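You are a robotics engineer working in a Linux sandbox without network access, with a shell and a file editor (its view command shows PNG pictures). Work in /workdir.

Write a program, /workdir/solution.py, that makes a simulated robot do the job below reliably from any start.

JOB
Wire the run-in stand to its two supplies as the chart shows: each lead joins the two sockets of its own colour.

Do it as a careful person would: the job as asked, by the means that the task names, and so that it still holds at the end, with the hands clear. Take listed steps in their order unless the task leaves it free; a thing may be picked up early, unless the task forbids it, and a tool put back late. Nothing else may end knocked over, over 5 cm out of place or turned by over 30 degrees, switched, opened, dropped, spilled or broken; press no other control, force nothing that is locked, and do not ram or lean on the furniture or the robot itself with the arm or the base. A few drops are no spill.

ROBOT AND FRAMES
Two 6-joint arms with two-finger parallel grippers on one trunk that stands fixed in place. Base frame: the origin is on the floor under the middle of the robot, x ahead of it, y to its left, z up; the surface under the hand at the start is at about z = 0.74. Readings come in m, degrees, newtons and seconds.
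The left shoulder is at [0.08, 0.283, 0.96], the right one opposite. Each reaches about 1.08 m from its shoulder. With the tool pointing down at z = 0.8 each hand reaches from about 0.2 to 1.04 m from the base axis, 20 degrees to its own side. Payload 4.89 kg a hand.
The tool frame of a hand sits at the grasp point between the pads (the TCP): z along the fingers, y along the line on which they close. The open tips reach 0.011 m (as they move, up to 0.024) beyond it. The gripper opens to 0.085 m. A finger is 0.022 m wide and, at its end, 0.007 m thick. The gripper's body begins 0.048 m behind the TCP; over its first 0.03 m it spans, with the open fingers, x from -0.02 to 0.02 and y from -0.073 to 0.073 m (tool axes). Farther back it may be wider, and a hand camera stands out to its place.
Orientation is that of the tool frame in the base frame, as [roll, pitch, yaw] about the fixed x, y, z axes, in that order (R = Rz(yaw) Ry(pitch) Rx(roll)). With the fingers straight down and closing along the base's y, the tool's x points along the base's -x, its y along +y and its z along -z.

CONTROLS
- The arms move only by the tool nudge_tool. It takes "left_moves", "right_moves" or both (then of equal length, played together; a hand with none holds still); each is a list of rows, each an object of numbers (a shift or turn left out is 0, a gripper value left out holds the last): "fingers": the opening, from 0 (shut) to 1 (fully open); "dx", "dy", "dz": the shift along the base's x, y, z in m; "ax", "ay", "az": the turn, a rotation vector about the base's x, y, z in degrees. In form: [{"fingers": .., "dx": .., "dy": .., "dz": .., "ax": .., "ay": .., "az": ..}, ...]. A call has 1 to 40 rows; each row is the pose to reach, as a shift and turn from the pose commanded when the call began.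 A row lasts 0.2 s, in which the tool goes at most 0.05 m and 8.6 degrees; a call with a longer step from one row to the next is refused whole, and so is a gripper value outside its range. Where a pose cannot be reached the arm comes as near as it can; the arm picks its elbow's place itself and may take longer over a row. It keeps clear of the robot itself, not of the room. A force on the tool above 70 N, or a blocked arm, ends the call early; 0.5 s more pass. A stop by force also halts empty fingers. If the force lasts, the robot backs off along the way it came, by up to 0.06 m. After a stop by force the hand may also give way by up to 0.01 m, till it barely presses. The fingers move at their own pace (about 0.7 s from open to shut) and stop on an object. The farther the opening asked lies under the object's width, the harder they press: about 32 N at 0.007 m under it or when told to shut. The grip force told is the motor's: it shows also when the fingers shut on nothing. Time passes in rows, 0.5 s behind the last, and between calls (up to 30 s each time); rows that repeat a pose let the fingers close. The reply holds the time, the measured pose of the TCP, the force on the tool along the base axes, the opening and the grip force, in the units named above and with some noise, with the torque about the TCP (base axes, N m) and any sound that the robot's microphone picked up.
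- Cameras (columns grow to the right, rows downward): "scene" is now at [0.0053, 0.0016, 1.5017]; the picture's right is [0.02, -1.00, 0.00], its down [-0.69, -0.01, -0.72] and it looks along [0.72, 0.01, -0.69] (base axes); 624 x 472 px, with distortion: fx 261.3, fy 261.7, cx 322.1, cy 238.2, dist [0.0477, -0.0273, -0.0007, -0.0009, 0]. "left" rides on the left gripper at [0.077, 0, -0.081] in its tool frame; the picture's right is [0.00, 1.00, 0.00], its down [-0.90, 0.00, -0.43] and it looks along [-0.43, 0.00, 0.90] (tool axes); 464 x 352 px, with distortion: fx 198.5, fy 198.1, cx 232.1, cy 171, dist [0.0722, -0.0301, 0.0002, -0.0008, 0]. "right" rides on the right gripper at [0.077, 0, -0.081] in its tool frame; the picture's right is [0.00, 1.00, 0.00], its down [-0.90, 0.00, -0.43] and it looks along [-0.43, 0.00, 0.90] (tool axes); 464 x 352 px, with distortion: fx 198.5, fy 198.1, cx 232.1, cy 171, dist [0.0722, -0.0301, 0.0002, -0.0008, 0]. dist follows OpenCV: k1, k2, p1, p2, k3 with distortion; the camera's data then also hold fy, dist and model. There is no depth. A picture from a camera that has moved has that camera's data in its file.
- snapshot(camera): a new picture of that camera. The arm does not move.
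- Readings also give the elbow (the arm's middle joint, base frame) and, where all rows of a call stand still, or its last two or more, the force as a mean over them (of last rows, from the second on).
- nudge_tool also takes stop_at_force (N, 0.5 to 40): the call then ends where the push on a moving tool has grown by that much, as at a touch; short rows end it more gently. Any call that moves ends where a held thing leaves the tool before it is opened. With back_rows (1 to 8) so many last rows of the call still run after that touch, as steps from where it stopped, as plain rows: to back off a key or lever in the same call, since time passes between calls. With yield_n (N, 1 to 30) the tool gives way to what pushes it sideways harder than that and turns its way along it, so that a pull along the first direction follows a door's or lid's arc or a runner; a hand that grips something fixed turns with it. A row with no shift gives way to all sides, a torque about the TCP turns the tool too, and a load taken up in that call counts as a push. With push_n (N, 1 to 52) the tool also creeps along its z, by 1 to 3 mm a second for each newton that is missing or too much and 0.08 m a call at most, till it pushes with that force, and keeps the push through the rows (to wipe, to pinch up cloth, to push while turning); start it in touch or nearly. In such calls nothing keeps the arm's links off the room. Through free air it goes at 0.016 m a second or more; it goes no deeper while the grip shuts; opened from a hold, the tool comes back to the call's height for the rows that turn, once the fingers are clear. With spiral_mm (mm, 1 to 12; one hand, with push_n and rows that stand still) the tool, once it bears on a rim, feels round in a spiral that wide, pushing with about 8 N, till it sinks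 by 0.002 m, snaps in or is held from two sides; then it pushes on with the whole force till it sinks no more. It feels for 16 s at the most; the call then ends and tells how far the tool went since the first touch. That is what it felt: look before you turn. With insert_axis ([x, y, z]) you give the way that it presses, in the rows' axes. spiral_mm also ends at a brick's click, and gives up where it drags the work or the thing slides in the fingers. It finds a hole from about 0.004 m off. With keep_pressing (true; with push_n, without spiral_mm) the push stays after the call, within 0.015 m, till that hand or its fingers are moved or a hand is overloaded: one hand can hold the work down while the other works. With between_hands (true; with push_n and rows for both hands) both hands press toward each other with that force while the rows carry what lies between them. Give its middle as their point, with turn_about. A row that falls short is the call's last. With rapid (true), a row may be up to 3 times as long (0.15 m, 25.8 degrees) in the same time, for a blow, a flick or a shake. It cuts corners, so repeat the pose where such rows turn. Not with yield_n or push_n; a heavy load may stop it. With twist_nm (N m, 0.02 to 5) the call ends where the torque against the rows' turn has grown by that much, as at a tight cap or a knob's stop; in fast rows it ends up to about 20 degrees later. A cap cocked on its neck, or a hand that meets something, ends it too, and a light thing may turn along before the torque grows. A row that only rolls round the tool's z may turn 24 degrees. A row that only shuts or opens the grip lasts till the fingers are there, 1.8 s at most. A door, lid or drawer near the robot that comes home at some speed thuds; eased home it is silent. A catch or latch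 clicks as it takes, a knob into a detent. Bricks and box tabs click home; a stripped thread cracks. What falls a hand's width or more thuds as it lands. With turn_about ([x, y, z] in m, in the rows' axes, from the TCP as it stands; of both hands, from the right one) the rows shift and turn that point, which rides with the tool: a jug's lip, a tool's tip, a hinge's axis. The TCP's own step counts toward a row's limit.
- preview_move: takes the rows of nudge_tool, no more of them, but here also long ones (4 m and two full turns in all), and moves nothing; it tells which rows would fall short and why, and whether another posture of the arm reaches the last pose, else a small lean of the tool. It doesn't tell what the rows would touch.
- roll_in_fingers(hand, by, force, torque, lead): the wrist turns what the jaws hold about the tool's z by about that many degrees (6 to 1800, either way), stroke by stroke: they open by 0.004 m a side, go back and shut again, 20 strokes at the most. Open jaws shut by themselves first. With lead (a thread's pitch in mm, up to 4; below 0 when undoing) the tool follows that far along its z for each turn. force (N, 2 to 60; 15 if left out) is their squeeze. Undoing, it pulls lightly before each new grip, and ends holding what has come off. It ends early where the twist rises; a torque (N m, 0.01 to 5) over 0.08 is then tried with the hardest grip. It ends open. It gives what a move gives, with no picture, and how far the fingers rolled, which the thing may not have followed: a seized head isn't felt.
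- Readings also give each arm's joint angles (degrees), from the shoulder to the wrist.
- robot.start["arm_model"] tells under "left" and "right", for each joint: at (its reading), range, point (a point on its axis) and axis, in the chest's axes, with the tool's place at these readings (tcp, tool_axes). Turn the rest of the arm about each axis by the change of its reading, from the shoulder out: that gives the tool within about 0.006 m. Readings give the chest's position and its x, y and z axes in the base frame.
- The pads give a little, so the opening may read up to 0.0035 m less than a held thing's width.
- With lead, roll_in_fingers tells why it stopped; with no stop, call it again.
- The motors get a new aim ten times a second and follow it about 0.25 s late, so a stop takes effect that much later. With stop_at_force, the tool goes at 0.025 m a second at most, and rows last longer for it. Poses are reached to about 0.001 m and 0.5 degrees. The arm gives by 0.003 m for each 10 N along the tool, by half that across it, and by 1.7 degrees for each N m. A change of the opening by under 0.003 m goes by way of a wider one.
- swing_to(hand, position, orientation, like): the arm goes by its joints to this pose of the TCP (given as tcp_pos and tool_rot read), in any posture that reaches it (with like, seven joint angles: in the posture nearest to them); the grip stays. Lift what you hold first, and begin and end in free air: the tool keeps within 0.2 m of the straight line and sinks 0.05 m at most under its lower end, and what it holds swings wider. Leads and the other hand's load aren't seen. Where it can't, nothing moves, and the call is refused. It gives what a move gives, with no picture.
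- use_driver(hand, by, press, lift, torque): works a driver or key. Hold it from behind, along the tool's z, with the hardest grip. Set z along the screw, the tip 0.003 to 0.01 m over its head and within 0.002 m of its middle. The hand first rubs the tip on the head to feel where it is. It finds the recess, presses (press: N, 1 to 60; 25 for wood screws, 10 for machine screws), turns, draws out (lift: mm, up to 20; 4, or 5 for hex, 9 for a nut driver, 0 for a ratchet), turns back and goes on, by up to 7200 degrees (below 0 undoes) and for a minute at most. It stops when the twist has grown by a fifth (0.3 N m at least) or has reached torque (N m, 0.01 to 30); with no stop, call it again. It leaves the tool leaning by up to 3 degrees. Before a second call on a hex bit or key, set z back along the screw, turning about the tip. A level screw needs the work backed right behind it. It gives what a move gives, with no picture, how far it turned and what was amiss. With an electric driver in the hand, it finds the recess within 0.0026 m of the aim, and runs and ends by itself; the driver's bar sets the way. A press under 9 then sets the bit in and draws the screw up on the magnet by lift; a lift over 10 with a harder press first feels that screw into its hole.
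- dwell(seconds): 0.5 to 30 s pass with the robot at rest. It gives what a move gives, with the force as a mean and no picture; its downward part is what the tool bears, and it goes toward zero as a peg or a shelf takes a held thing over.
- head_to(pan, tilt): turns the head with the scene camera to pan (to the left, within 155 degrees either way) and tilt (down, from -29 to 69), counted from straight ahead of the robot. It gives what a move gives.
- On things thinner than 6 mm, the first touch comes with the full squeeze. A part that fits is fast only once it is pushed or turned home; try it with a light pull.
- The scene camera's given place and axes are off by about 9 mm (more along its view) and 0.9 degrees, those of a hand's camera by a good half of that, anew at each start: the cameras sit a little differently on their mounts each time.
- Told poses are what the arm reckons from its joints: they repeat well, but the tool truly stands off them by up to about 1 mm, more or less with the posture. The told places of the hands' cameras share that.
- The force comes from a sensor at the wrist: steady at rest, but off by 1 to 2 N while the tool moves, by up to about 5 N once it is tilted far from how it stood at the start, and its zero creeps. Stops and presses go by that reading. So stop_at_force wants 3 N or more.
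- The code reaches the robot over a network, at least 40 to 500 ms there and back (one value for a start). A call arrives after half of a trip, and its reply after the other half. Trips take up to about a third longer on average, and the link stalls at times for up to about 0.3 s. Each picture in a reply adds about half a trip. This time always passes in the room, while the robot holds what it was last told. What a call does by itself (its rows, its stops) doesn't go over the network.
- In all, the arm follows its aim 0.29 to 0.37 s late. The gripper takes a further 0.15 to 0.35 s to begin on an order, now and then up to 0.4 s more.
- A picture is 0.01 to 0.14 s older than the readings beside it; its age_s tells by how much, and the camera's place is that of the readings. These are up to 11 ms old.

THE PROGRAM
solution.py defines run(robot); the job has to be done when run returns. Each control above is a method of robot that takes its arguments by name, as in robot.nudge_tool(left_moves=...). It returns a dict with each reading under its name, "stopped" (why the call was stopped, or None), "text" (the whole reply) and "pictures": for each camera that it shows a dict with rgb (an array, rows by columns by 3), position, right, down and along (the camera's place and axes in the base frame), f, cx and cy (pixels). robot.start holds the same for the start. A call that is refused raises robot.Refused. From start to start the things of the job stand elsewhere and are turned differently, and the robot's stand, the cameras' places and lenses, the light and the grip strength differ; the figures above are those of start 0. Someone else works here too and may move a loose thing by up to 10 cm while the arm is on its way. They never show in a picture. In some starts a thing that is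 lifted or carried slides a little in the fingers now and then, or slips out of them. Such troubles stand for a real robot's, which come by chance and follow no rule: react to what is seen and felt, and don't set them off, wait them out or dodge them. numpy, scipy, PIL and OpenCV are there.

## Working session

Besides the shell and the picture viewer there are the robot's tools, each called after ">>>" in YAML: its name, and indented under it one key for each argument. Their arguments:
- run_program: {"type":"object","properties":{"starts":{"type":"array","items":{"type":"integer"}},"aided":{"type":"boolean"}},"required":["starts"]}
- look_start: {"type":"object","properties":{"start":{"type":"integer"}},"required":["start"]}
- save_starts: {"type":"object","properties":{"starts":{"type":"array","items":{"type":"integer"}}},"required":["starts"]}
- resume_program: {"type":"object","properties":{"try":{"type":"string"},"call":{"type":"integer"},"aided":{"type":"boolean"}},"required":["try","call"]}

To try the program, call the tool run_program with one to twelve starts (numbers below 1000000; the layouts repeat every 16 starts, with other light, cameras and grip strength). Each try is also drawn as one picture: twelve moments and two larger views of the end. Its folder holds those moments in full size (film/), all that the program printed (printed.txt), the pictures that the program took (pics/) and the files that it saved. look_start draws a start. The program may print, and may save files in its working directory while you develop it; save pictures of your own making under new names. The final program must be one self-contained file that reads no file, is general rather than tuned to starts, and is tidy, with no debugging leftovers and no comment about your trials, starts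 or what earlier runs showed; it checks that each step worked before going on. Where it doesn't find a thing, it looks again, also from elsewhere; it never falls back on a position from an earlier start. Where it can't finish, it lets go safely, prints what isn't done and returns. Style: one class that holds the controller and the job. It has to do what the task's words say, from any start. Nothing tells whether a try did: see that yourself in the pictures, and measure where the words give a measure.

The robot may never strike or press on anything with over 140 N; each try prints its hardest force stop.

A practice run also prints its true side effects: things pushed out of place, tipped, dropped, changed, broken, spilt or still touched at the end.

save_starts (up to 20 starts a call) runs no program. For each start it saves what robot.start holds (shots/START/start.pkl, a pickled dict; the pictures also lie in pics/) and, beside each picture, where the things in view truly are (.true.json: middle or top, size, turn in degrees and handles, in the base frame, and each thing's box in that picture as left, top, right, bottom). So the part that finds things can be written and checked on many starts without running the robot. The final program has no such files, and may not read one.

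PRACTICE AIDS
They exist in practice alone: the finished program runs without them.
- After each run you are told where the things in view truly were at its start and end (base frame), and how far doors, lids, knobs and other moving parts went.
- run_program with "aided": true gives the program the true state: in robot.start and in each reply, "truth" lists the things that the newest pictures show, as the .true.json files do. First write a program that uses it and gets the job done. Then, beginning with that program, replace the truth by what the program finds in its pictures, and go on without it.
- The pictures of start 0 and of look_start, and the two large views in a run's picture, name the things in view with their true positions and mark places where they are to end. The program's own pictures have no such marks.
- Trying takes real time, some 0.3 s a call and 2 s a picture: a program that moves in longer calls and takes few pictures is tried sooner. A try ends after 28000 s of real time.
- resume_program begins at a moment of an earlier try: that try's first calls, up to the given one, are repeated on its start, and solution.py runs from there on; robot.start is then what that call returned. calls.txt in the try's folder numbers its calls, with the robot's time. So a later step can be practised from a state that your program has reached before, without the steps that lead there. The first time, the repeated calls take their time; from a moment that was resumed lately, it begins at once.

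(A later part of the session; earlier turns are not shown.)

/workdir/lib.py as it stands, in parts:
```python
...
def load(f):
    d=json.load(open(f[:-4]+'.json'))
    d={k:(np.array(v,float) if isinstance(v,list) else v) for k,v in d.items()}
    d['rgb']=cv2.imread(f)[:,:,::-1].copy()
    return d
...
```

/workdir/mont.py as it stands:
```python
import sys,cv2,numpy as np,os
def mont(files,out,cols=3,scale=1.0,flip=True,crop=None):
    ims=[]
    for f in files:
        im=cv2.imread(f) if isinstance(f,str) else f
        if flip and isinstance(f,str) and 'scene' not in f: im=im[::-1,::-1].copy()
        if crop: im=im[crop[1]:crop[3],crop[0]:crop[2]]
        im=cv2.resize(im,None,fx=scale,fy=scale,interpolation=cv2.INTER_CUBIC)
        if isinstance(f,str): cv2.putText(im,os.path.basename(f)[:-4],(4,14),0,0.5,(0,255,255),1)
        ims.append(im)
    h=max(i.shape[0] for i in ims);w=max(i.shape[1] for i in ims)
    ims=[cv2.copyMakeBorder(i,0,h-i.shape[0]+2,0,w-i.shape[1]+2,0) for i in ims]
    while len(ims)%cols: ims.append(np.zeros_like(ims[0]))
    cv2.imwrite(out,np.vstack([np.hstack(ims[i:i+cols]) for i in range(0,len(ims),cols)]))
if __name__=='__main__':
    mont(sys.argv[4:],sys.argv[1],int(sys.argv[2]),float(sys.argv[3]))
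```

>>> run_program:
  starts: [3,8,10,13,25,2]

```text
start 3: the program ran to its end; ended at 73 s after 49 calls; force stops 0; side effects: none; picture: runs/008_start3/film.png
truly, at the start (base frame, m): green lead middle [0.655, 0.24, 0.742]; green plug middle [0.773, 0.278, 0.746], turned -83.0 degrees; green plug middle [0.779, 0.23, 0.746], turned -83.0 degrees; red lead middle [0.644, 0.111, 0.742]; red plug middle [0.752, 0.174, 0.746], turned -71.0 degrees; red plug middle [0.767, 0.128, 0.746], turned -71.0 degrees; yellow lead middle [0.61, -0.011, 0.743]; yellow plug middle [0.707, 0.067, 0.746], turned -62.0 degrees; yellow plug middle [0.728, 0.024, 0.746], turned -64.0 degrees; blue lead middle [0.689, 0.034, 0.746]; blue plug middle [0.812, 0.052, 0.746], turned -96.0 degrees; blue plug middle [0.807, 0.004, 0.746], turned -95.0 degrees; purple lead middle [0.678, -0.07, 0.742]; purple plug middle [0.795, -0.1, 0.746], turned -116.0 degrees; purple plug middle [0.78, -0.146, 0.746], turned -116.0 degrees; white lead middle [0.571, -0.204, 0.743]
truly, at the end (base frame, m): green lead middle [0.655, 0.24, 0.742]; green plug middle [0.773, 0.278, 0.746], turned -83.0 degrees; green plug middle [0.779, 0.23, 0.746], turned -83.0 degrees; red lead middle [0.644, 0.111, 0.742]; red plug middle [0.752, 0.174, 0.746], turned -71.0 degrees; red plug middle [0.767, 0.128, 0.746], turned -71.0 degrees; yellow lead middle [0.61, -0.011, 0.743]; yellow plug middle [0.707, 0.067, 0.746], turned -62.0 degrees; yellow plug middle [0.728, 0.024, 0.746], turned -64.0 degrees; blue lead middle [0.689, 0.034, 0.746]; blue plug middle [0.812, 0.052, 0.746], turned -96.0 degrees; blue plug middle [0.807, 0.004, 0.746], turned -95.0 degrees; purple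 lead middle [0.678, -0.07, 0.742]; purple plug middle [0.795, -0.1, 0.746], turned -116.0 degrees; purple plug middle [0.78, -0.146, 0.746], turned -116.0 degrees; white lead middle [0.571, -0.204, 0.743]
739515355408452
  #18 run l 27.6 [0.7679, 0.1063, 0.9481] [-179.8, -8.0, 179.9] F [-1.1  0.4  0.5] gap 0.0221
  #19 pic 8 run
  #20 run l 30.0 [0.7697, 0.2067, 0.869] [179.6, -8.0, 180.0] F [-0.1  0.6 -0. ] gap 0.0221
  #21 pic 9 run
  #22 run l 32.4 [0.7236, 0.107, 0.8094] [-179.9, 10.2, 180.0] F [ 0.4 -0.3  0.1] gap 0.0221
  #23 pic 10 run
  #24 run l 34.6 [0.724, 0.2068, 0.8093] [-179.9, 10.1, 180.0] F [-0.1  0.1 -0. ] gap 0.0221
  #25 pic 11 run
  #26 run l 38.8 [0.5, 0.4494, 1.1002] [179.9, -0.4, 179.9] F [-0.9  0.4 -0. ] gap 0.0221
  #27 survey r 42.1 [0.5495, -0.12, 0.9297] [180.0, 41.9, 179.9] F [-0.2 -0.2  0.4] gap 0.0852
  #28 pic 12 survey
  #29 survey r 44.9 [0.7417, -0.0596, 0.9376] [180.0, 19.9, 150.7] F [-0.4  0.1 -0.1] gap 0.0852
  #30 pic 13 survey
  #31 survey r 48.0 [0.735, -0.1771, 0.9046] [158.0, 25.1, -179.8] F [-0.1 -0.1 -0.7] gap 0.0852
  #32 pic 14 survey
  #33 survey r 50.6 [0.742, -0.1881, 0.9367] [179.7, 19.8, -149.4] F [-0.2 -0.5 -0.6] gap 0.0852
  #34 pic 15 survey
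  #35 survey r 53.5 [0.7801, -0.1833, 0.9646] [-179.7, 0.0, -179.3] F [-0.5  0.5 -0.2] gap 0.0852
  #36 pic 16 survey
  #37 survey r 56.2 [0.7339, -0.0694, 0.9037] [-158.4, 25.1, -179.2] F [-0.5 -0.3  0.7] gap 0.0852
  #38 pic 17 survey
  #39 survey r 58.6 [0.6959, -0.0642, 0.8772] [-179.4, 41.8, -179.4] F [-0.6 -0.5  0.4] gap 0.0852
  #40 pic 18 survey
adjust right (array([ 0.0014, -0.0009, -0.0045, -0.0001, -0.0001,  0.0012]), array([[ 0.844 , -0.2845,  0.7818, -9.2814,  0.0397],
       [ 0.8542, -0.0504,  0.7818,  0.0898,  0.042 ]]), np.float64(0.07134895330845836)) [[7, 6, 3], [6, 6, 7, 7, 7, 7, 7]]
survey True
[('orange', array([ 0.8504, -0.2452,  0.7818])), ('white', array([ 0.844 , -0.2845,  0.7818])), ('purple', array([ 0.8375, -0.3237,  0.7818])), ('white', array([ 0.8542, -0.0925,  0.7818])), ('orange', array([ 0.8543, -0.1345,  0.7818])), ('purple', array([ 0.8544, -0.1765,  0.7818]))] 0.7399958062564227
  #41 run r 62.0 [0.7639, -0.2096, 0.9488] [179.9, -7.9, -179.8] F [-0.6  0.7  0.4] gap 0.0221
  #42 pic 19 run
  #43 run r 64.4 [0.7638, -0.3093, 0.8689] [179.9, -7.9, -179.8] F [0.  0.9 0.1] gap 0.0221
  #44 pic 20 run
  #45 run r 66.8 [0.7191, -0.2102, 0.8105] [179.7, 9.9, 179.8] F [-0.1  0.4  0.1] gap 0.0221
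  #46 pic 21 run
  #47 run r 69.0 [0.7199, -0.3094, 0.81] [-179.8, 9.8, 179.9] F [-0.5 -0.2 -0.2] gap 0.0221
  #48 pic 22 run
  #49 run r 73.0 [0.4994, -0.45, 1.0995] [-180.0, 0.3, -179.7] F [-1.3  0.2  0. ] gap 0.0221
real time 137.8818874359131

start 8: the program ran to its end; ended at 68 s after 47 calls; force stops 0; side effects: none; picture: runs/008_start8/film.png
truly, at the start (base frame, m): green lead middle [0.471, 0.31, 0.743]; green plug middle [0.598, 0.315, 0.746], turned -98.0 degrees; green plug middle [0.585, 0.272, 0.746], turned -100.0 degrees; red lead middle [0.589, 0.277, 0.742]; red plug middle [0.714, 0.276, 0.746], turned -102.0 degrees; red plug middle [0.703, 0.229, 0.746], turned -101.0 degrees; yellow lead middle [0.556, 0.117, 0.742]; yellow plug middle [0.668, 0.17, 0.746], turned -76.0 degrees; yellow plug middle [0.68, 0.124, 0.746], turned -76.0 degrees; blue lead middle [0.572, 0.018, 0.742]; blue plug middle [0.694, 0.043, 0.746], turned -89.0 degrees; blue plug middle [0.695, -0.005, 0.746], turned -89.0 degrees; purple lead middle [0.563, -0.07, 0.742]; purple plug middle [0.687, -0.065, 0.746], turned -99.0 degrees; purple plug middle [0.68, -0.113, 0.746], turned -99.0 degrees; white lead middle [0.521, -0.248, 0.742]
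truly, at the end (base frame, m): green lead middle [0.471, 0.31, 0.743]; green plug middle [0.598, 0.315, 0.746], turned -98.0 degrees; green plug middle [0.585, 0.272, 0.746], turned -100.0 degrees; red lead middle [0.589, 0.277, 0.742]; red plug middle [0.714, 0.276, 0.746], turned -102.0 degrees; red plug middle [0.703, 0.229, 0.746], turned -101.0 degrees; yellow lead middle [0.556, 0.117, 0.742]; yellow plug middle [0.668, 0.17, 0.746], turned -76.0 degrees; yellow plug middle [0.68, 0.124, 0.746], turned -76.0 degrees; blue lead middle [0.572, 0.018, 0.742]; blue plug middle [0.694, 0.043, 0.746], turned -89.0 degrees; blue plug middle [0.695, -0.005, 0.746], turned -89.0 degrees; purple lead middle [0.563, -0.07, 0.742]; purple plug middle [0.687, -0.065, 0.746], turned -99.0 degrees; purple plug middle [0.68, -0.113, 0.746], turned -99.0 degrees; white lead middle [0.521, -0.248, 0.742]
26
  #16 run l 24.4 [0.674, 0.1638, 0.9488] [-179.9, -7.5, -179.7] F [-1.4 -0.4  1. ] gap 0.0219
  #17 pic 7 run
  #18 run l 26.7 [0.6731, 0.264, 0.8688] [-179.9, -8.0, 179.7] F [-0.   0.2  0.1] gap 0.0219
  #19 pic 8 run
  #20 run l 29.0 [0.6294, 0.164, 0.8097] [179.7, 9.8, 179.9] F [-1.4 -0.6  0.4] gap 0.0219
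  #21 pic 9 run
  #22 run l 31.1 [0.6291, 0.264, 0.8098] [-179.8, 9.7, -180.0] F [-1.7 -0.3 -0.3] gap 0.0219
  #23 pic 10 run
  #24 run l 34.8 [0.4995, 0.4499, 1.1001] [179.9, 0.1, -179.9] F [-1.  -0.5  1. ] gap 0.0219
  #25 survey r 38.1 [0.5497, -0.1199, 0.9299] [-179.8, 42.0, -179.9] F [-0.2 -0.7  0.8] gap 0.0852
  #26 pic 11 survey
  #27 survey r 40.8 [0.6378, -0.0047, 0.9376] [179.6, 20.0, 150.8] F [-0.   0.  -0.6] gap 0.0852
  #28 pic 12 survey
  #29 survey r 43.7 [0.6322, -0.1235, 0.9038] [158.2, 25.1, -178.7] F [-0.6  0.5  0.5] gap 0.0852
  #30 pic 13 survey
  #31 survey r 46.3 [0.6396, -0.1327, 0.9374] [179.9, 19.9, -149.1] F [-0.3 -0.5  0.1] gap 0.0852
  #32 pic 14 survey
  #33 survey r 49.0 [0.6778, -0.129, 0.9652] [-179.8, 0.3, -178.8] F [ 0.5 -0.1 -0.4] gap 0.0852
  #34 pic 15 survey
  #35 survey r 51.6 [0.6297, -0.0143, 0.9032] [-158.1, 24.8, -179.3] F [ 0.1 -0.7  0. ] gap 0.0852
  #36 pic 16 survey
  #37 survey r 53.9 [0.5913, -0.0107, 0.8763] [179.9, 42.1, -179.0] F [-0.8 -0.2  1.4] gap 0.0852
  #38 pic 17 survey
adjust right (array([-0.0004,  0.0011, -0.005 ,  0.0002, -0.009 ,  0.0097]), array([[ 0.7502, -0.231 ,  0.7812, -9.598 ,  0.04  ],
       [ 0.7545,  0.0009,  0.7815, -0.139 ,  0.0421]]), np.float64(0.06393973596772184)) [[6, 6, 4], [6, 6, 6, 7, 7, 7, 6]]
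survey True
[('orange', array([ 0.7569, -0.1916,  0.7812])), ('white', array([ 0.7502, -0.231 ,  0.7812])), ('purple', array([ 0.7435, -0.2704,  0.7812])), ('white', array([ 0.7544, -0.0412,  0.7815])), ('orange', array([ 0.7543, -0.0833,  0.7815])), ('purple', array([ 0.7542, -0.1253,  0.7815]))] 0.7395357616750511
  #39 run r 57.2 [0.6674, -0.1569, 0.9492] [179.9, -8.1, -179.7] F [ 0.5 -0.5 -0.8] gap 0.0216
  #40 pic 18 run
  #41 run r 59.5 [0.6666, -0.2563, 0.8683] [179.8, -8.1, 179.8] F [ 0.4 -0.4 -1.2] gap 0.0216
  #42 pic 19 run
  #43 run r 61.8 [0.6225, -0.1569, 0.8097] [-179.7, 10.3, 179.7] F [ 0.7 -0.2 -0.4] gap 0.0216
  #44 pic 20 run
  #45 run r 63.9 [0.6217, -0.2568, 0.8095] [179.8, 10.0, 179.6] F [-0.1 -0.4 -0.5] gap 0.0216
  #46 pic 21 run
  #47 run r 67.5 [0.5001, -0.4497, 1.0999] [-179.9, -0.3, -179.6] F [-0.4 -0.4 -0.6] gap 0.0216
real time 121.012939453125

start 10: the program ran to its end; ended at 82 s after 47 calls; force stops 0; side effects: none; picture: runs/008_start10/film.png
truly, at the start (base frame, m): green lead middle [0.619, 0.352, 0.743]; green plug middle [0.738, 0.389, 0.746], turned -85.0 degrees; green plug middle [0.742, 0.341, 0.746], turned -86.0 degrees; red lead middle [0.617, 0.281, 0.744]; red plug middle [0.741, 0.268, 0.746], turned -104.0 degrees; red plug middle [0.726, 0.222, 0.746], turned -109.0 degrees; yellow lead middle [0.63, 0.119, 0.742]; yellow plug middle [0.747, 0.161, 0.746], turned -81.0 degrees; yellow plug middle [0.754, 0.113, 0.746], turned -81.0 degrees; blue lead middle [0.547, 0.005, 0.744]; blue plug middle [0.652, 0.071, 0.746], turned -69.0 degrees; blue plug middle [0.669, 0.027, 0.746], turned -70.0 degrees; purple lead middle [0.619, 0.011, 0.746]; purple plug middle [0.738, -0.018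, 0.746], turned -116.0 degrees; purple plug middle [0.717, -0.062, 0.746], turned -116.0 degrees; white lead middle [0.566, -0.092, 0.744]
truly, at the end (base frame, m): green lead middle [0.619, 0.352, 0.743]; green plug middle [0.738, 0.389, 0.746], turned -85.0 degrees; green plug middle [0.742, 0.341, 0.746], turned -86.0 degrees; red lead middle [0.617, 0.281, 0.744]; red plug middle [0.741, 0.268, 0.746], turned -104.0 degrees; red plug middle [0.726, 0.222, 0.746], turned -109.0 degrees; yellow lead middle [0.63, 0.119, 0.742]; yellow plug middle [0.747, 0.161, 0.746], turned -81.0 degrees; yellow plug middle [0.754, 0.113, 0.746], turned -81.0 degrees; blue lead middle [0.547, 0.005, 0.744]; blue plug middle [0.652, 0.071, 0.746], turned -69.0 degrees; blue plug middle [0.669, 0.027, 0.746], turned -70.0 degrees; purple lead middle [0.619, 0.011, 0.746]; purple plug middle [0.738, -0.018, 0.746], turned -116.0 degrees; purple plug middle [0.717, -0.062, 0.746], turned -116.0 degrees; white lead middle [0.566, -0.092, 0.744]
73897866660009
  #16 run l 29.1 [0.7123, 0.2114, 0.9481] [-179.9, -7.9, -180.0] F [-0.4 -0.6  0.2] gap 0.022
  #17 pic 7 run
  #18 run l 32.0 [0.7112, 0.3119, 0.8681] [179.9, -8.1, -179.9] F [ 0.4 -0.  -0.2] gap 0.022
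  #19 pic 8 run
  #20 run l 34.7 [0.6662, 0.2116, 0.8095] [179.9, 10.1, 180.0] F [-0.5  0.2  0.3] gap 0.022
  #21 pic 9 run
  #22 run l 37.5 [0.667, 0.3119, 0.8085] [179.9, 10.0, 180.0] F [-0.7  0.1  0. ] gap 0.022
  #23 pic 10 run
  #24 run l 41.7 [0.4995, 0.4491, 1.1003] [-179.7, 0.0, 179.9] F [-0.8 -0.1  0.5] gap 0.022
  #25 survey r 45.1 [0.5499, -0.1202, 0.9298] [179.8, 42.1, 179.6] F [ 0.8 -1.3 -0.4] gap 0.0853
  #26 pic 11 survey
  #27 survey r 48.4 [0.6767, 0.0359, 0.9383] [-179.9, 19.9, 150.1] F [ 0.4 -0.2 -0.7] gap 0.0853
  #28 pic 12 survey
  #29 survey r 51.9 [0.6683, -0.0813, 0.904] [158.1, 25.3, 179.8] F [ 0.1 -0.5 -1.2] gap 0.0853
  #30 pic 13 survey
  #31 survey r 55.0 [0.6761, -0.0923, 0.9371] [179.8, 19.6, -150.8] F [ 0.2 -1.2 -0.6] gap 0.0853
  #32 pic 14 survey
  #33 survey r 58.3 [0.7132, -0.0884, 0.9641] [179.9, 0.3, -179.9] F [ 0.2 -0.6 -0.3] gap 0.0853
  #34 pic 15 survey
  #35 survey r 61.5 [0.6692, 0.0266, 0.9045] [-158.1, 25.0, 179.5] F [ 1.3 -0.8 -0.5] gap 0.0853
  #36 pic 16 survey
  #37 survey r 64.3 [0.6314, 0.0321, 0.8765] [179.9, 41.9, 179.5] F [ 0.5 -1.4 -0.5] gap 0.0853
  #38 pic 17 survey
adjust right (array([-0.0003, -0.0005, -0.0069, -0.0172,  0.0037, -0.0017]), array([[ 0.7982, -0.1926,  0.7814,  4.8828,  0.04  ],
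       [ 0.8055,  0.0515,  0.7812, -0.0148,  0.0421]]), np.float64(0.08161385854181447)) [[6, 6, 3], [6, 6, 7, 7, 7, 7, 7]]
survey True
[('orange', array([ 0.7948, -0.1528,  0.7814])), ('white', array([ 0.7982, -0.1926,  0.7814])), ('purple', array([ 0.8016, -0.2325,  0.7814])), ('white', array([0.8055, 0.0094, 0.7812])), ('orange', array([ 0.8055, -0.0327,  0.7812])), ('purple', array([ 0.8055, -0.0748,  0.7812]))] 0.7395230728250711
  #39 run r 68.2 [0.716, -0.1126, 0.9487] [179.7, -7.8, -179.7] F [-0.5 -0.2  0.2] gap 0.0215
  #40 pic 18 run
  #41 run r 71.2 [0.7167, -0.2122, 0.8687] [-179.9, -8.0, 179.8] F [ 0.5 -0.9 -0.3] gap 0.0215
  #42 pic 19 run
  #43 run r 74.0 [0.6723, -0.1132, 0.8098] [-179.6, 9.8, -179.9] F [ 0.5 -1.1 -1. ] gap 0.0215
  #44 pic 20 run
  #45 run r 76.6 [0.6712, -0.2124, 0.8092] [179.8, 10.2, -179.9] F [-0.4 -0.8 -0.3] gap 0.0215
  #46 pic 21 run
  #47 run r 81.4 [0.5001, -0.4494, 1.0995] [179.7, 0.0, -179.9] F [-0.5 -0.1 -0.6] gap 0.0215
real time 145.29070401191711

start 13: the program ran to its end; ended at 64 s after 49 calls; force stops 0; side effects: none; picture: runs/008_start13/film.png
truly, at the start (base frame, m): green lead middle [0.59, 0.351, 0.744]; green plug middle [0.71, 0.383, 0.746], turned -89.0 degrees; green plug middle [0.715, 0.332, 0.746], turned -89.0 degrees; red lead middle [0.654, 0.319, 0.743]; red plug middle [0.766, 0.267, 0.746], turned -125.0 degrees; red plug middle [0.739, 0.227, 0.746], turned -123.0 degrees; yellow lead middle [0.622, 0.071, 0.745]; yellow plug middle [0.714, 0.154, 0.746], turned -60.0 degrees; yellow plug middle [0.74, 0.114, 0.746], turned -59.0 degrees; blue lead middle [0.682, 0.049, 0.744]; blue plug middle [0.806, 0.075, 0.746], turned -89.0 degrees; blue plug middle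 [0.801, 0.026, 0.746], turned -89.0 degrees; purple lead middle [0.638, 0.019, 0.744]; purple plug middle [0.758, -0.01, 0.746], turned -112.0 degrees; purple plug middle [0.739, -0.054, 0.746], turned -113.0 degrees; white lead middle [0.622, -0.178, 0.744]
truly, at the end (base frame, m): green lead middle [0.59, 0.351, 0.744]; green plug middle [0.71, 0.383, 0.746], turned -89.0 degrees; green plug middle [0.715, 0.332, 0.746], turned -89.0 degrees; red lead middle [0.654, 0.319, 0.743]; red plug middle [0.766, 0.267, 0.746], turned -125.0 degrees; red plug middle [0.739, 0.227, 0.746], turned -123.0 degrees; yellow lead middle [0.622, 0.071, 0.745]; yellow plug middle [0.714, 0.154, 0.746], turned -60.0 degrees; yellow plug middle [0.74, 0.114, 0.746], turned -59.0 degrees; blue lead middle [0.682, 0.049, 0.744]; blue plug middle [0.806, 0.075, 0.746], turned -89.0 degrees; blue plug middle [0.801, 0.026, 0.746], turned -89.0 degrees; purple lead middle [0.638, 0.019, 0.744]; purple plug middle [0.758, -0.01, 0.746], turned -112.0 degrees; purple plug middle [0.739, -0.054, 0.746], turned -113.0 degrees; white lead middle [0.622, -0.178, 0.744]
4, 0.781 ]))] 0.7392325697869958
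  #18 run l 24.2 [0.7701, 0.2072, 0.9485] [179.8, -8.0, 179.9] F [-1.  -0.9  0. ] gap 0.0221
  #19 pic 8 run
  #20 run l 26.2 [0.7708, 0.3075, 0.8682] [-179.6, -8.0, 179.8] F [-0.1 -0.9 -0.2] gap 0.0221
  #21 pic 9 run
  #22 run l 28.2 [0.7247, 0.2077, 0.8091] [179.5, 10.1, 179.5] F [ 0.5  0.5 -0. ] gap 0.0221
  #23 pic 10 run
  #24 run l 30.0 [0.7257, 0.308, 0.8094] [-180.0, 10.1, 179.6] F [ 0.1  0.7 -0.2] gap 0.0221
  #25 pic 11 run
  #26 run l 33.6 [0.4998, 0.45, 1.0998] [180.0, 0.1, -180.0] F [-0.9  0.  -0.2] gap 0.0221
  #27 survey r 36.8 [0.5494, -0.1198, 0.9301] [180.0, 42.0, -180.0] F [1.9 2.3 1. ] gap 0.0853
  #28 pic 12 survey
  #29 survey r 39.4 [0.7353, 0.0419, 0.937] [179.8, 19.9, 149.2] F [1.1 1.3 1. ] gap 0.0853
  #30 pic 13 survey
  #31 survey r 42.1 [0.7249, -0.075, 0.9045] [158.2, 24.9, 179.5] F [ 0.5  1.8 -0.3] gap 0.0853
  #32 pic 14 survey
  #33 survey r 44.4 [0.7326, -0.0855, 0.9374] [-179.9, 19.9, -150.5] F [ 0.4  1.1 -0.1] gap 0.0853
  #34 pic 15 survey
  #35 survey r 46.8 [0.7713, -0.0825, 0.9642] [-179.8, 0.1, 179.5] F [-0.2  0.2  0.1] gap 0.0853
  #36 pic 16 survey
  #37 survey r 49.1 [0.7263, 0.0338, 0.904] [-158.3, 25.0, 179.1] F [1.7 0.5 1.4] gap 0.0853
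  #38 pic 17 survey
  #39 survey r 51.2 [0.6892, 0.0384, 0.8766] [179.8, 42.1, 179.2] F [1.5 2.1 1. ] gap 0.0853
  #40 pic 18 survey
adjust right (array([-0.0012, -0.0009, -0.0041, -0.0103, -0.002 , -0.0023]), array([[ 0.8559, -0.1865,  0.7812, -0.0442,  0.04  ],
       [ 0.8559,  0.0488,  0.7814, -0.1014,  0.0421]]), np.float64(0.04243682898484735)) [[7, 6, 6], [6, 6, 7, 7, 7, 7, 7]]
survey True
[('orange', array([ 0.856 , -0.1464,  0.7812])), ('white', array([ 0.8559, -0.1865,  0.7812])), ('purple', array([ 0.8559, -0.2265,  0.7812])), ('white', array([0.8558, 0.0067, 0.7814])), ('orange', array([ 0.8557, -0.0354,  0.7814])), ('purple', array([ 0.8557, -0.0775,  0.7814]))] 0.7394957084753099
  #41 run r 54.2 [0.7704, -0.1111, 0.9487] [180.0, -8.0, 179.9] F [-0.7 -0.1  0. ] gap 0.0225
  #42 pic 19 run
  #43 run r 56.3 [0.7708, -0.2108, 0.8688] [-179.9, -7.9, 179.9] F [ 0.  -0.3 -0.5] gap 0.0225
  #44 pic 20 run
  #45 run r 58.3 [0.7254, -0.1103, 0.8095] [179.9, 10.1, 179.9] F [0.7 0.9 0.5] gap 0.0225
  #46 pic 21 run
  #47 run r 60.1 [0.7262, -0.211, 0.8096] [179.8, 10.1, 179.9] F [0.4 0.3 0.5] gap 0.0225
  #48 pic 22 run
  #49 run r 63.9 [0.4994, -0.4499, 1.0998] [-179.6, -0.2, -179.9] F [-0.6 -0.1  0.2] gap 0.0225
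real time 124.9463632106781

start 25: the program ran to its end; ended at 76 s after 47 calls; force stops 0; side effects: none; picture: runs/008_start25/film.png
truly, at the start (base frame, m): green lead middle [0.607, 0.362, 0.743]; green plug middle [0.728, 0.391, 0.746], turned -87.0 degrees; green plug middle [0.73, 0.343, 0.746], turned -88.0 degrees; red lead middle [0.703, 0.344, 0.742]; red plug middle [0.821, 0.384, 0.746], turned -82.0 degrees; red plug middle [0.827, 0.336, 0.746], turned -82.0 degrees; yellow lead middle [0.688, 0.172, 0.743]; yellow plug middle [0.802, 0.222, 0.746], turned -77.0 degrees; yellow plug middle [0.811, 0.175, 0.746], turned -77.0 degrees; blue lead middle [0.695, 0.112, 0.743]; blue plug middle [0.816, 0.138, 0.746], turned -88.0 degrees; blue plug middle [0.818, 0.09, 0.746], turned -87.0 degrees; purple lead middle [0.717, -0.044, 0.742]; purple plug middle [0.823, 0.021, 0.746], turned -70.0 degrees; purple plug middle [0.84, -0.024, 0.746], turned -70.0 degrees; white lead middle [0.662, -0.123, 0.744]
truly, at the end (base frame, m): green lead middle [0.607, 0.362, 0.743]; green plug middle [0.728, 0.391, 0.746], turned -87.0 degrees; green plug middle [0.73, 0.343, 0.746], turned -88.0 degrees; red lead middle [0.703, 0.344, 0.742]; red plug middle [0.821, 0.384, 0.746], turned -82.0 degrees; red plug middle [0.827, 0.336, 0.746], turned -82.0 degrees; yellow lead middle [0.688, 0.172, 0.743]; yellow plug middle [0.802, 0.222, 0.746], turned -77.0 degrees; yellow plug middle [0.811, 0.175, 0.746], turned -77.0 degrees; blue lead middle [0.695, 0.112, 0.743]; blue plug middle [0.816, 0.138, 0.746], turned -88.0 degrees; blue plug middle [0.818, 0.09, 0.746], turned -87.0 degrees; purple lead middle [0.717, -0.044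, 0.742]; purple plug middle [0.823, 0.021, 0.746], turned -70.0 degrees; purple plug middle [0.84, -0.024, 0.746], turned -70.0 degrees; white lead middle [0.662, -0.123, 0.744]
7813]))] 0.7395801878241973
  #16 run l 27.5 [0.8162, 0.2604, 0.9491] [-180.0, -8.0, 179.8] F [-0.2  0.  -0.3] gap 0.0217
  #17 pic 7 run
  #18 run l 30.0 [0.8166, 0.3605, 0.8685] [-180.0, -8.1, 179.8] F [ 0.9  0.5 -0.9] gap 0.0217
  #19 pic 8 run
  #20 run l 32.6 [0.7702, 0.2596, 0.8101] [-179.6, 10.1, -179.7] F [0.3 0.  0.2] gap 0.0217
  #21 pic 9 run
  #22 run l 34.9 [0.7719, 0.3605, 0.8091] [179.9, 10.0, -179.9] F [0.4 0.2 0. ] gap 0.0217
  #23 pic 10 run
  #24 run l 39.0 [0.4997, 0.4498, 1.0997] [179.8, 0.0, 179.8] F [-0.5  0.3 -0.4] gap 0.0217
  #25 survey r 42.4 [0.5501, -0.1195, 0.93] [179.7, 42.1, 179.7] F [ 1.3 -1.3 -0.2] gap 0.0851
  #26 pic 11 survey
  #27 survey r 45.8 [0.7876, 0.0896, 0.9374] [-179.8, 19.9, 152.0] F [ 0.9 -0.5 -0.1] gap 0.0851
  #28 pic 12 survey
  #29 survey r 49.0 [0.783, -0.0282, 0.9043] [158.2, 25.0, -178.5] F [ 0.5 -0.5  0.3] gap 0.0851
  #30 pic 13 survey
  #31 survey r 51.8 [0.7911, -0.0385, 0.937] [179.7, 19.9, -148.4] F [ 0.7 -0.6 -0.3] gap 0.0851
  #32 pic 14 survey
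  #33 survey r 54.7 [0.8294, -0.0336, 0.9648] [-179.9, 0.2, -178.3] F [-0.3 -0.6  0.2] gap 0.0851
  #34 pic 15 survey
  #35 survey r 57.4 [0.7797, 0.08, 0.9037] [-158.1, 24.8, -178.4] F [ 1.2 -1.7 -0.2] gap 0.0851
  #36 pic 16 survey
  #37 survey r 60.1 [0.7429, 0.084, 0.8764] [179.9, 41.9, -178.7] F [ 1.2 -1.6  0.1] gap 0.0851
  #38 pic 17 survey
adjust right (array([ 0.0025, -0.0017, -0.0035,  0.0031, -0.0014,  0.0086]), array([[ 0.8704, -0.1289,  0.7816, -5.9318,  0.04  ],
       [ 0.9054,  0.0991,  0.7818,  0.0315,  0.0421]]), np.float64(0.06821832495717217)) [[7, 7, 3], [6, 6, 7, 7, 7, 7, 6]]
survey True
[('orange', array([ 0.8746, -0.0891,  0.7816])), ('white', array([ 0.8704, -0.1289,  0.7816])), ('purple', array([ 0.8663, -0.1687,  0.7816])), ('white', array([0.9054, 0.0571, 0.7818])), ('orange', array([0.9054, 0.015 , 0.7818])), ('purple', array([ 0.9054, -0.027 ,  0.7818]))] 0.7398595529232577
  #39 run r 63.7 [0.8022, -0.0569, 0.9494] [179.9, -7.8, -179.8] F [-0.7 -0.2  0.4] gap 0.022
  #40 pic 18 run
  #41 run r 66.2 [0.803, -0.1572, 0.8685] [179.9, -7.9, -179.8] F [0.4 0.  0.1] gap 0.022
  #42 pic 19 run
  #43 run r 68.7 [0.7574, -0.0566, 0.8101] [179.8, 9.7, 179.8] F [ 0.5 -0.7  0. ] gap 0.022
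  #44 pic 20 run
  #45 run r 71.0 [0.7584, -0.1572, 0.8094] [-179.7, 10.2, 179.9] F [ 0.6 -0.7 -0.2] gap 0.022
  #46 pic 21 run
  #47 run r 75.8 [0.5001, -0.4499, 1.1002] [179.8, -0.2, -179.6] F [-0.4 -0.6 -0.2] gap 0.022
real time 137.04899668693542

start 2: the program ran to its end; ended at 81 s after 47 calls; force stops 0; side effects: none; picture: runs/008_start2/film.png
truly, at the start (base frame, m): green lead middle [0.522, 0.162, 0.742]; green plug middle [0.641, 0.198, 0.746], turned -89.0 degrees; green plug middle [0.645, 0.15, 0.746], turned -85.0 degrees; red lead middle [0.615, 0.201, 0.743]; red plug middle [0.743, 0.203, 0.746], turned -101.0 degrees; red plug middle [0.726, 0.157, 0.746], turned -90.0 degrees; yellow lead middle [0.622, 0.03, 0.742]; yellow plug middle [0.727, 0.097, 0.746], turned -68.0 degrees; yellow plug middle [0.743, 0.052, 0.746], turned -70.0 degrees; blue lead middle [0.612, -0.042, 0.755]; blue plug middle [0.732, -0.015, 0.746], turned -86.0 degrees; blue plug middle [0.733, -0.063, 0.746], turned -94.0 degrees; purple lead middle [0.601, -0.129, 0.742]; purple plug middle [0.724, -0.114, 0.746], turned -94.0 degrees; purple plug middle [0.721, -0.162, 0.746], turned -94.0 degrees; white lead middle [0.524, -0.251, 0.742]
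truly, at the end (base frame, m): green lead middle [0.522, 0.162, 0.742]; green plug middle [0.641, 0.198, 0.746], turned -89.0 degrees; green plug middle [0.645, 0.15, 0.746], turned -85.0 degrees; red lead middle [0.615, 0.201, 0.743]; red plug middle [0.743, 0.203, 0.746], turned -101.0 degrees; red plug middle [0.726, 0.157, 0.746], turned -90.0 degrees; yellow lead middle [0.622, 0.03, 0.742]; yellow plug middle [0.727, 0.097, 0.746], turned -68.0 degrees; yellow plug middle [0.743, 0.052, 0.746], turned -70.0 degrees; blue lead middle [0.612, -0.042, 0.755]; blue plug middle [0.732, -0.015, 0.746], turned -86.0 degrees; blue plug middle [0.733, -0.063, 0.746], turned -94.0 degrees; purple lead middle [0.601, -0.129, 0.742]; purple plug middle [0.724, -0.114, 0.746], turned -94.0 degrees; purple plug middle [0.721, -0.162, 0.746], turned -94.0 degrees; white lead middle [0.524, -0.251, 0.742]
9433488
  #16 run l 28.2 [0.7219, 0.1108, 0.9491] [179.9, -7.8, -179.6] F [ 0.4 -0.3  0.3] gap 0.0224
  #17 pic 7 run
  #18 run l 31.1 [0.7235, 0.2117, 0.8703] [-179.7, -8.3, 179.8] F [ 1.6 -0.2 -0.4] gap 0.0224
  #19 pic 8 run
  #20 run l 33.9 [0.6771, 0.112, 0.8093] [179.9, 10.1, 179.8] F [-0.2  0.4 -0.1] gap 0.0224
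  #21 pic 9 run
  #22 run l 36.6 [0.6776, 0.2104, 0.8104] [179.9, 10.1, 179.8] F [-0.3  0.7 -0.2] gap 0.0224
  #23 pic 10 run
  #24 run l 41.3 [0.5005, 0.4501, 1.1002] [179.8, -0.1, -179.8] F [-0.6  0.3 -0.1] gap 0.0224
  #25 survey r 44.7 [0.5494, -0.1205, 0.9296] [-179.9, 42.0, -179.8] F [-0.4  1.1  1.6] gap 0.0853
  #26 pic 11 survey
  #27 survey r 48.0 [0.6833, -0.059, 0.9378] [179.8, 19.9, 150.0] F [-0.4  0.7 -0.2] gap 0.0853
  #28 pic 12 survey
  #29 survey r 51.6 [0.6751, -0.178, 0.9039] [158.2, 25.0, 180.0] F [-1.   1.4  1. ] gap 0.0853
  #30 pic 13 survey
  #31 survey r 54.8 [0.6827, -0.1878, 0.9375] [179.6, 19.9, -149.8] F [-0.5  0.1  0.2] gap 0.0853
  #32 pic 14 survey
  #33 survey r 58.1 [0.7213, -0.1833, 0.9644] [-179.7, 0.0, -179.8] F [-1.1  0.1 -0.3] gap 0.0853
  #34 pic 15 survey
  #35 survey r 61.1 [0.6744, -0.0695, 0.9042] [-158.0, 25.1, -179.9] F [-0.   0.1  0.3] gap 0.0853
  #36 pic 16 survey
  #37 survey r 64.0 [0.6376, -0.0646, 0.8761] [179.8, 42.1, 179.9] F [-0.6  1.1  1.5] gap 0.0853
  #38 pic 17 survey
adjust right (array([ 0.0017,  0.003 ,  0.005 , -0.0035, -0.0031,  0.0015]), array([[ 0.8014, -0.2907,  0.7819, -8.6839,  0.04  ],
       [ 0.8064, -0.051 ,  0.7818, -0.0686,  0.042 ]]), np.float64(0.04291644570042763)) [[6, 6, 4], [6, 6, 5, 7, 7, 7, 7]]
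survey True
[('orange', array([ 0.8075, -0.2512,  0.7819])), ('white', array([ 0.8014, -0.2907,  0.7819])), ('purple', array([ 0.7954, -0.3302,  0.7819])), ('white', array([ 0.8063, -0.093 ,  0.7818])), ('orange', array([ 0.8063, -0.135 ,  0.7818])), ('purple', array([ 0.8062, -0.177 ,  0.7818]))] 0.7400614623769605
  #39 run r 67.9 [0.7191, -0.2123, 0.9491] [179.9, -8.3, -179.8] F [-0.9  0.2 -0.5] gap 0.0224
  #40 pic 18 run
  #41 run r 70.7 [0.7187, -0.3127, 0.8693] [179.9, -7.9, 179.7] F [-0.2  0.1 -0.4] gap 0.0224
  #42 pic 19 run
  #43 run r 73.5 [0.6732, -0.213, 0.8101] [-179.6, 10.0, 179.9] F [0.1 0.4 0.4] gap 0.0224
  #44 pic 20 run
  #45 run r 76.1 [0.6742, -0.3125, 0.8097] [179.9, 10.1, 179.9] F [-0.8  0.3  0.1] gap 0.0224
  #46 pic 21 run
  #47 run r 80.3 [0.4999, -0.4498, 1.1002] [179.9, 0.1, 179.9] F [-1.1  0.1 -0.1] gap 0.0224
real time 132.88634586334229
```

```bash
cd /workdir; for d in runs/0{07,08,09,10,11,12}_*; do echo $d; grep -vE '^  #' $d/printed.txt | cut -c1-420; grep -E 'stopped|short' $d/printed.txt | cut -c1-300; done
```

```text
runs/007_*
runs/008_start10
adjust left (array([-0.0021,  0.0006,  0.002 ,  0.004 ,  0.0096,  0.0061]), array([[ 0.7892,  0.3102,  0.7808, -3.19  ,  0.0399],
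       [ 0.8039,  0.0501,  0.7808, -0.0334,  0.0419]]), np.float64(0.0926545268285679)) [[5, 6, 6, 7], [7, 7, 6, 7, 7, 6, 5]]
survey True
[('yellow', array([0.7925, 0.3699, 0.7808])), ('red', array([0.7903, 0.3301, 0.7808])), ('green', array([0.7881, 0.2902, 0.7808])), ('blue', array([0.7858, 0.2504, 0.7808])), ('red', array([0.804 , 0.1759, 0.7808])), ('yellow', array([0.8039, 0.134 , 0.7808])), ('blue', array([0.8039, 0.0921, 0.7808])), ('green', array([0.8039, 0.0501, 0.7808]))] 0.73897866660009
adjust right (array([-0.0003, -0.0005, -0.0069, -0.0172,  0.0037, -0.0017]), array([[ 0.7982, -0.1926,  0.7814,  4.8828,  0.04  ],
       [ 0.8055,  0.0515,  0.7812, -0.0148,  0.0421]]), np.float64(0.08161385854181447)) [[6, 6, 3], [6, 6, 7, 7, 7, 7, 7]]
survey True
[('orange', array([ 0.7948, -0.1528,  0.7814])), ('white', array([ 0.7982, -0.1926,  0.7814])), ('purple', array([ 0.8016, -0.2325,  0.7814])), ('white', array([0.8055, 0.0094, 0.7812])), ('orange', array([ 0.8055, -0.0327,  0.7812])), ('purple', array([ 0.8055, -0.0748,  0.7812]))] 0.7395230728250711
real time 145.29070401191711
runs/008_start13
adjust left (array([-0.003 ,  0.0032, -0.0032, -0.0004, -0.0051,  0.    ]), array([[ 0.8554,  0.3032,  0.7811, -0.1989,  0.0401],
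       [ 0.8546,  0.0484,  0.781 , -0.2307,  0.0419]]), np.float64(0.06391662629234167)) [[7, 7, 8, 7], [8, 8, 8, 7, 7, 7, 3]]
survey True
[('yellow', array([0.8556, 0.3633, 0.7811])), ('red', array([0.8555, 0.3232, 0.7811])), ('green', array([0.8553, 0.2831, 0.7811])), ('blue', array([0.8552, 0.2431, 0.7811])), ('red', array([0.8551, 0.1741, 0.781 ])), ('yellow', array([0.8549, 0.1322, 0.781 ])), ('blue', array([0.8547, 0.0903, 0.781 ])), ('green', array([0.8546, 0.0484, 0.781 ]))] 0.7392325697869958
adjust right (array([-0.0012, -0.0009, -0.0041, -0.0103, -0.002 , -0.0023]), array([[ 0.8559, -0.1865,  0.7812, -0.0442,  0.04  ],
       [ 0.8559,  0.0488,  0.7814, -0.1014,  0.0421]]), np.float64(0.04243682898484735)) [[7, 6, 6], [6, 6, 7, 7, 7, 7, 7]]
survey True
[('orange', array([ 0.856 , -0.1464,  0.7812])), ('white', array([ 0.8559, -0.1865,  0.7812])), ('purple', array([ 0.8559, -0.2265,  0.7812])), ('white', array([0.8558, 0.0067, 0.7814])), ('orange', array([ 0.8557, -0.0354,  0.7814])), ('purple', array([ 0.8557, -0.0775,  0.7814]))] 0.7394957084753099
real time 124.9463632106781
runs/008_start2
adjust left (array([-0.0022,  0.0017, -0.013 ,  0.0005, -0.0024,  0.0084]), array([[ 0.81  ,  0.2096,  0.7822,  3.444 ,  0.0402],
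       [ 0.8053, -0.0501,  0.7818, -0.0268,  0.0421]]), np.float64(0.051326502410944386)) [[6, 6, 7, 6], [7, 7, 7, 7, 6, 6, 4]]
survey True
[('yellow', array([0.8064, 0.2697, 0.7822])), ('red', array([0.8088, 0.2296, 0.7822])), ('green', array([0.8112, 0.1896, 0.7822])), ('blue', array([0.8137, 0.1495, 0.7822])), ('red', array([0.8053, 0.0761, 0.7818])), ('yellow', array([0.8053, 0.0341, 0.7818])), ('blue', array([ 0.8053, -0.008 ,  0.7818])), ('green', array([ 0.8053, -0.0501,  0.7818]))] 0.7402332799433488
adjust right (array([ 0.0017,  0.003 ,  0.005 , -0.0035, -0.0031,  0.0015]), array([[ 0.8014, -0.2907,  0.7819, -8.6839,  0.04  ],
       [ 0.8064, -0.051 ,  0.7818, -0.0686,  0.042 ]]), np.float64(0.04291644570042763)) [[6, 6, 4], [6, 6, 5, 7, 7, 7, 7]]
survey True
[('orange', array([ 0.8075, -0.2512,  0.7819])), ('white', array([ 0.8014, -0.2907,  0.7819])), ('purple', array([ 0.7954, -0.3302,  0.7819])), ('white', array([ 0.8063, -0.093 ,  0.7818])), ('orange', array([ 0.8063, -0.135 ,  0.7818])), ('purple', array([ 0.8062, -0.177 ,  0.7818]))] 0.7400614623769605
real time 132.88634586334229
runs/008_start25
adjust left (array([-0.0038,  0.0002,  0.0025,  0.0039,  0.006 ,  0.0034]), array([[ 0.8964,  0.3571,  0.7815,  5.8428,  0.04  ],
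       [ 0.9058,  0.1005,  0.7813, -0.0195,  0.0418]]), np.float64(0.08012634267041108)) [[6, 6, 5, 7], [7, 7, 7, 7, 6, 6, 5]]
survey True
[('yellow', array([0.8903, 0.4168, 0.7815])), ('red', array([0.8944, 0.377 , 0.7815])), ('green', array([0.8985, 0.3372, 0.7815])), ('blue', array([0.9025, 0.2974, 0.7815])), ('red', array([0.9058, 0.226 , 0.7813])), ('yellow', array([0.9058, 0.1841, 0.7813])), ('blue', array([0.9058, 0.1423, 0.7813])), ('green', array([0.9058, 0.1005, 0.7813]))] 0.7395801878241973
adjust right (array([ 0.0025, -0.0017, -0.0035,  0.0031, -0.0014,  0.0086]), array([[ 0.8704, -0.1289,  0.7816, -5.9318,  0.04  ],
       [ 0.9054,  0.0991,  0.7818,  0.0315,  0.0421]]), np.float64(0.06821832495717217)) [[7, 7, 3], [6, 6, 7, 7, 7, 7, 6]]
survey True
[('orange', array([ 0.8746, -0.0891,  0.7816])), ('white', array([ 0.8704, -0.1289,  0.7816])), ('purple', array([ 0.8663, -0.1687,  0.7816])), ('white', array([0.9054, 0.0571, 0.7818])), ('orange', array([0.9054, 0.015 , 0.7818])), ('purple', array([ 0.9054, -0.027 ,  0.7818]))] 0.7398595529232577
real time 137.04899668693542
runs/008_start3
adjust left (array([-0.0002, -0.0047, -0.0036, -0.0045,  0.0012,  0.0007]), array([[ 0.8524,  0.2008,  0.7812,  9.9279,  0.04  ],
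       [ 0.8553, -0.0507,  0.7814, -0.0464,  0.042 ]]), np.float64(0.06256455199390842)) [[4, 5, 5, 8], [8, 8, 8, 8, 8, 7, 5]]
survey True
[('yellow', array([0.8421, 0.2598, 0.7812])), ('red', array([0.849 , 0.2205, 0.7812])), ('green', array([0.8559, 0.1811, 0.7812])), ('blue', array([0.8628, 0.1417, 0.7812])), ('red', array([0.8554, 0.0753, 0.7814])), ('yellow', array([0.8553, 0.0333, 0.7814])), ('blue', array([ 0.8553, -0.0087,  0.7814])), ('green', array([ 0.8553, -0.0507,  0.7814]))] 0.739515355408452
adjust right (array([ 0.0014, -0.0009, -0.0045, -0.0001, -0.0001,  0.0012]), array([[ 0.844 , -0.2845,  0.7818, -9.2814,  0.0397],
       [ 0.8542, -0.0504,  0.7818,  0.0898,  0.042 ]]), np.float64(0.07134895330845836)) [[7, 6, 3], [6, 6, 7, 7, 7, 7, 7]]
survey True
[('orange', array([ 0.8504, -0.2452,  0.7818])), ('white', array([ 0.844 , -0.2845,  0.7818])), ('purple', array([ 0.8375, -0.3237,  0.7818])), ('white', array([ 0.8542, -0.0925,  0.7818])), ('orange', array([ 0.8543, -0.1345,  0.7818])), ('purple', array([ 0.8544, -0.1765,  0.7818]))] 0.7399958062564227
real time 137.8818874359131
runs/008_start8
adjust left (array([ 0.0067, -0.0014,  0.0001, -0.0044,  0.0069, -0.004 ]), array([[ 0.7625,  0.2648,  0.7816, -3.985 ,  0.04  ],
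       [ 0.7552,  0.0001,  0.7815,  0.0169,  0.042 ]]), np.float64(0.04736786404910731)) [[6, 6, 5, 7], [7, 7, 7, 7, 7, 6, 5]]
survey True
[('yellow', array([0.7667, 0.3246, 0.7816])), ('red', array([0.7639, 0.2847, 0.7816])), ('green', array([0.7611, 0.2448, 0.7816])), ('blue', array([0.7583, 0.2049, 0.7816])), ('red', array([0.7551, 0.1262, 0.7815])), ('yellow', array([0.7551, 0.0842, 0.7815])), ('blue', array([0.7552, 0.0421, 0.7815])), ('green', array([0.7552, 0.0001, 0.7815]))] 0.7397406407346426
adjust right (array([-0.0004,  0.0011, -0.005 ,  0.0002, -0.009 ,  0.0097]), array([[ 0.7502, -0.231 ,  0.7812, -9.598 ,  0.04  ],
       [ 0.7545,  0.0009,  0.7815, -0.139 ,  0.0421]]), np.float64(0.06393973596772184)) [[6, 6, 4], [6, 6, 6, 7, 7, 7, 6]]
survey True
[('orange', array([ 0.7569, -0.1916,  0.7812])), ('white', array([ 0.7502, -0.231 ,  0.7812])), ('purple', array([ 0.7435, -0.2704,  0.7812])), ('white', array([ 0.7544, -0.0412,  0.7815])), ('orange', array([ 0.7543, -0.0833,  0.7815])), ('purple', array([ 0.7542, -0.1253,  0.7815]))] 0.7395357616750511
real time 121.012939453125
runs/009_*
runs/010_*
runs/011_*
runs/012_*grep: runs/007_*/printed.txt: No such file or directory
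grep: runs/007_*/printed.txt: No such file or directory
grep: runs/009_*/printed.txt: No such file or directory
grep: runs/009_*/printed.txt: No such file or directory
grep: runs/010_*/printed.txt: No such file or directory
grep: runs/010_*/printed.txt: No such file or directory
grep: runs/011_*/printed.txt: No such file or directory
grep: runs/011_*/printed.txt: No such file or directory
grep: runs/012_*/printed.txt: No such file or directory
grep: runs/012_*/printed.txt: No such file or directory
```

```bash
cd /workdir; python3 - <<'EOF'
import pickle,cv2,numpy as np
from mont import mont
ims=[]
for s in (3,8,10,13,25,2):
    L=pickle.load(open(f'runs/008_start{s}/log.pkl','rb'))
    P=[p for p in L if p['tag'].startswith('run')]
    for i in (0,2,4,6):
        ims.append(P[i]['rgb'][::-1,::-1,::-1][90:].copy())
mont(ims,'tmp/a.png',4,1.0)
EOF
```

```text
(no output)
```

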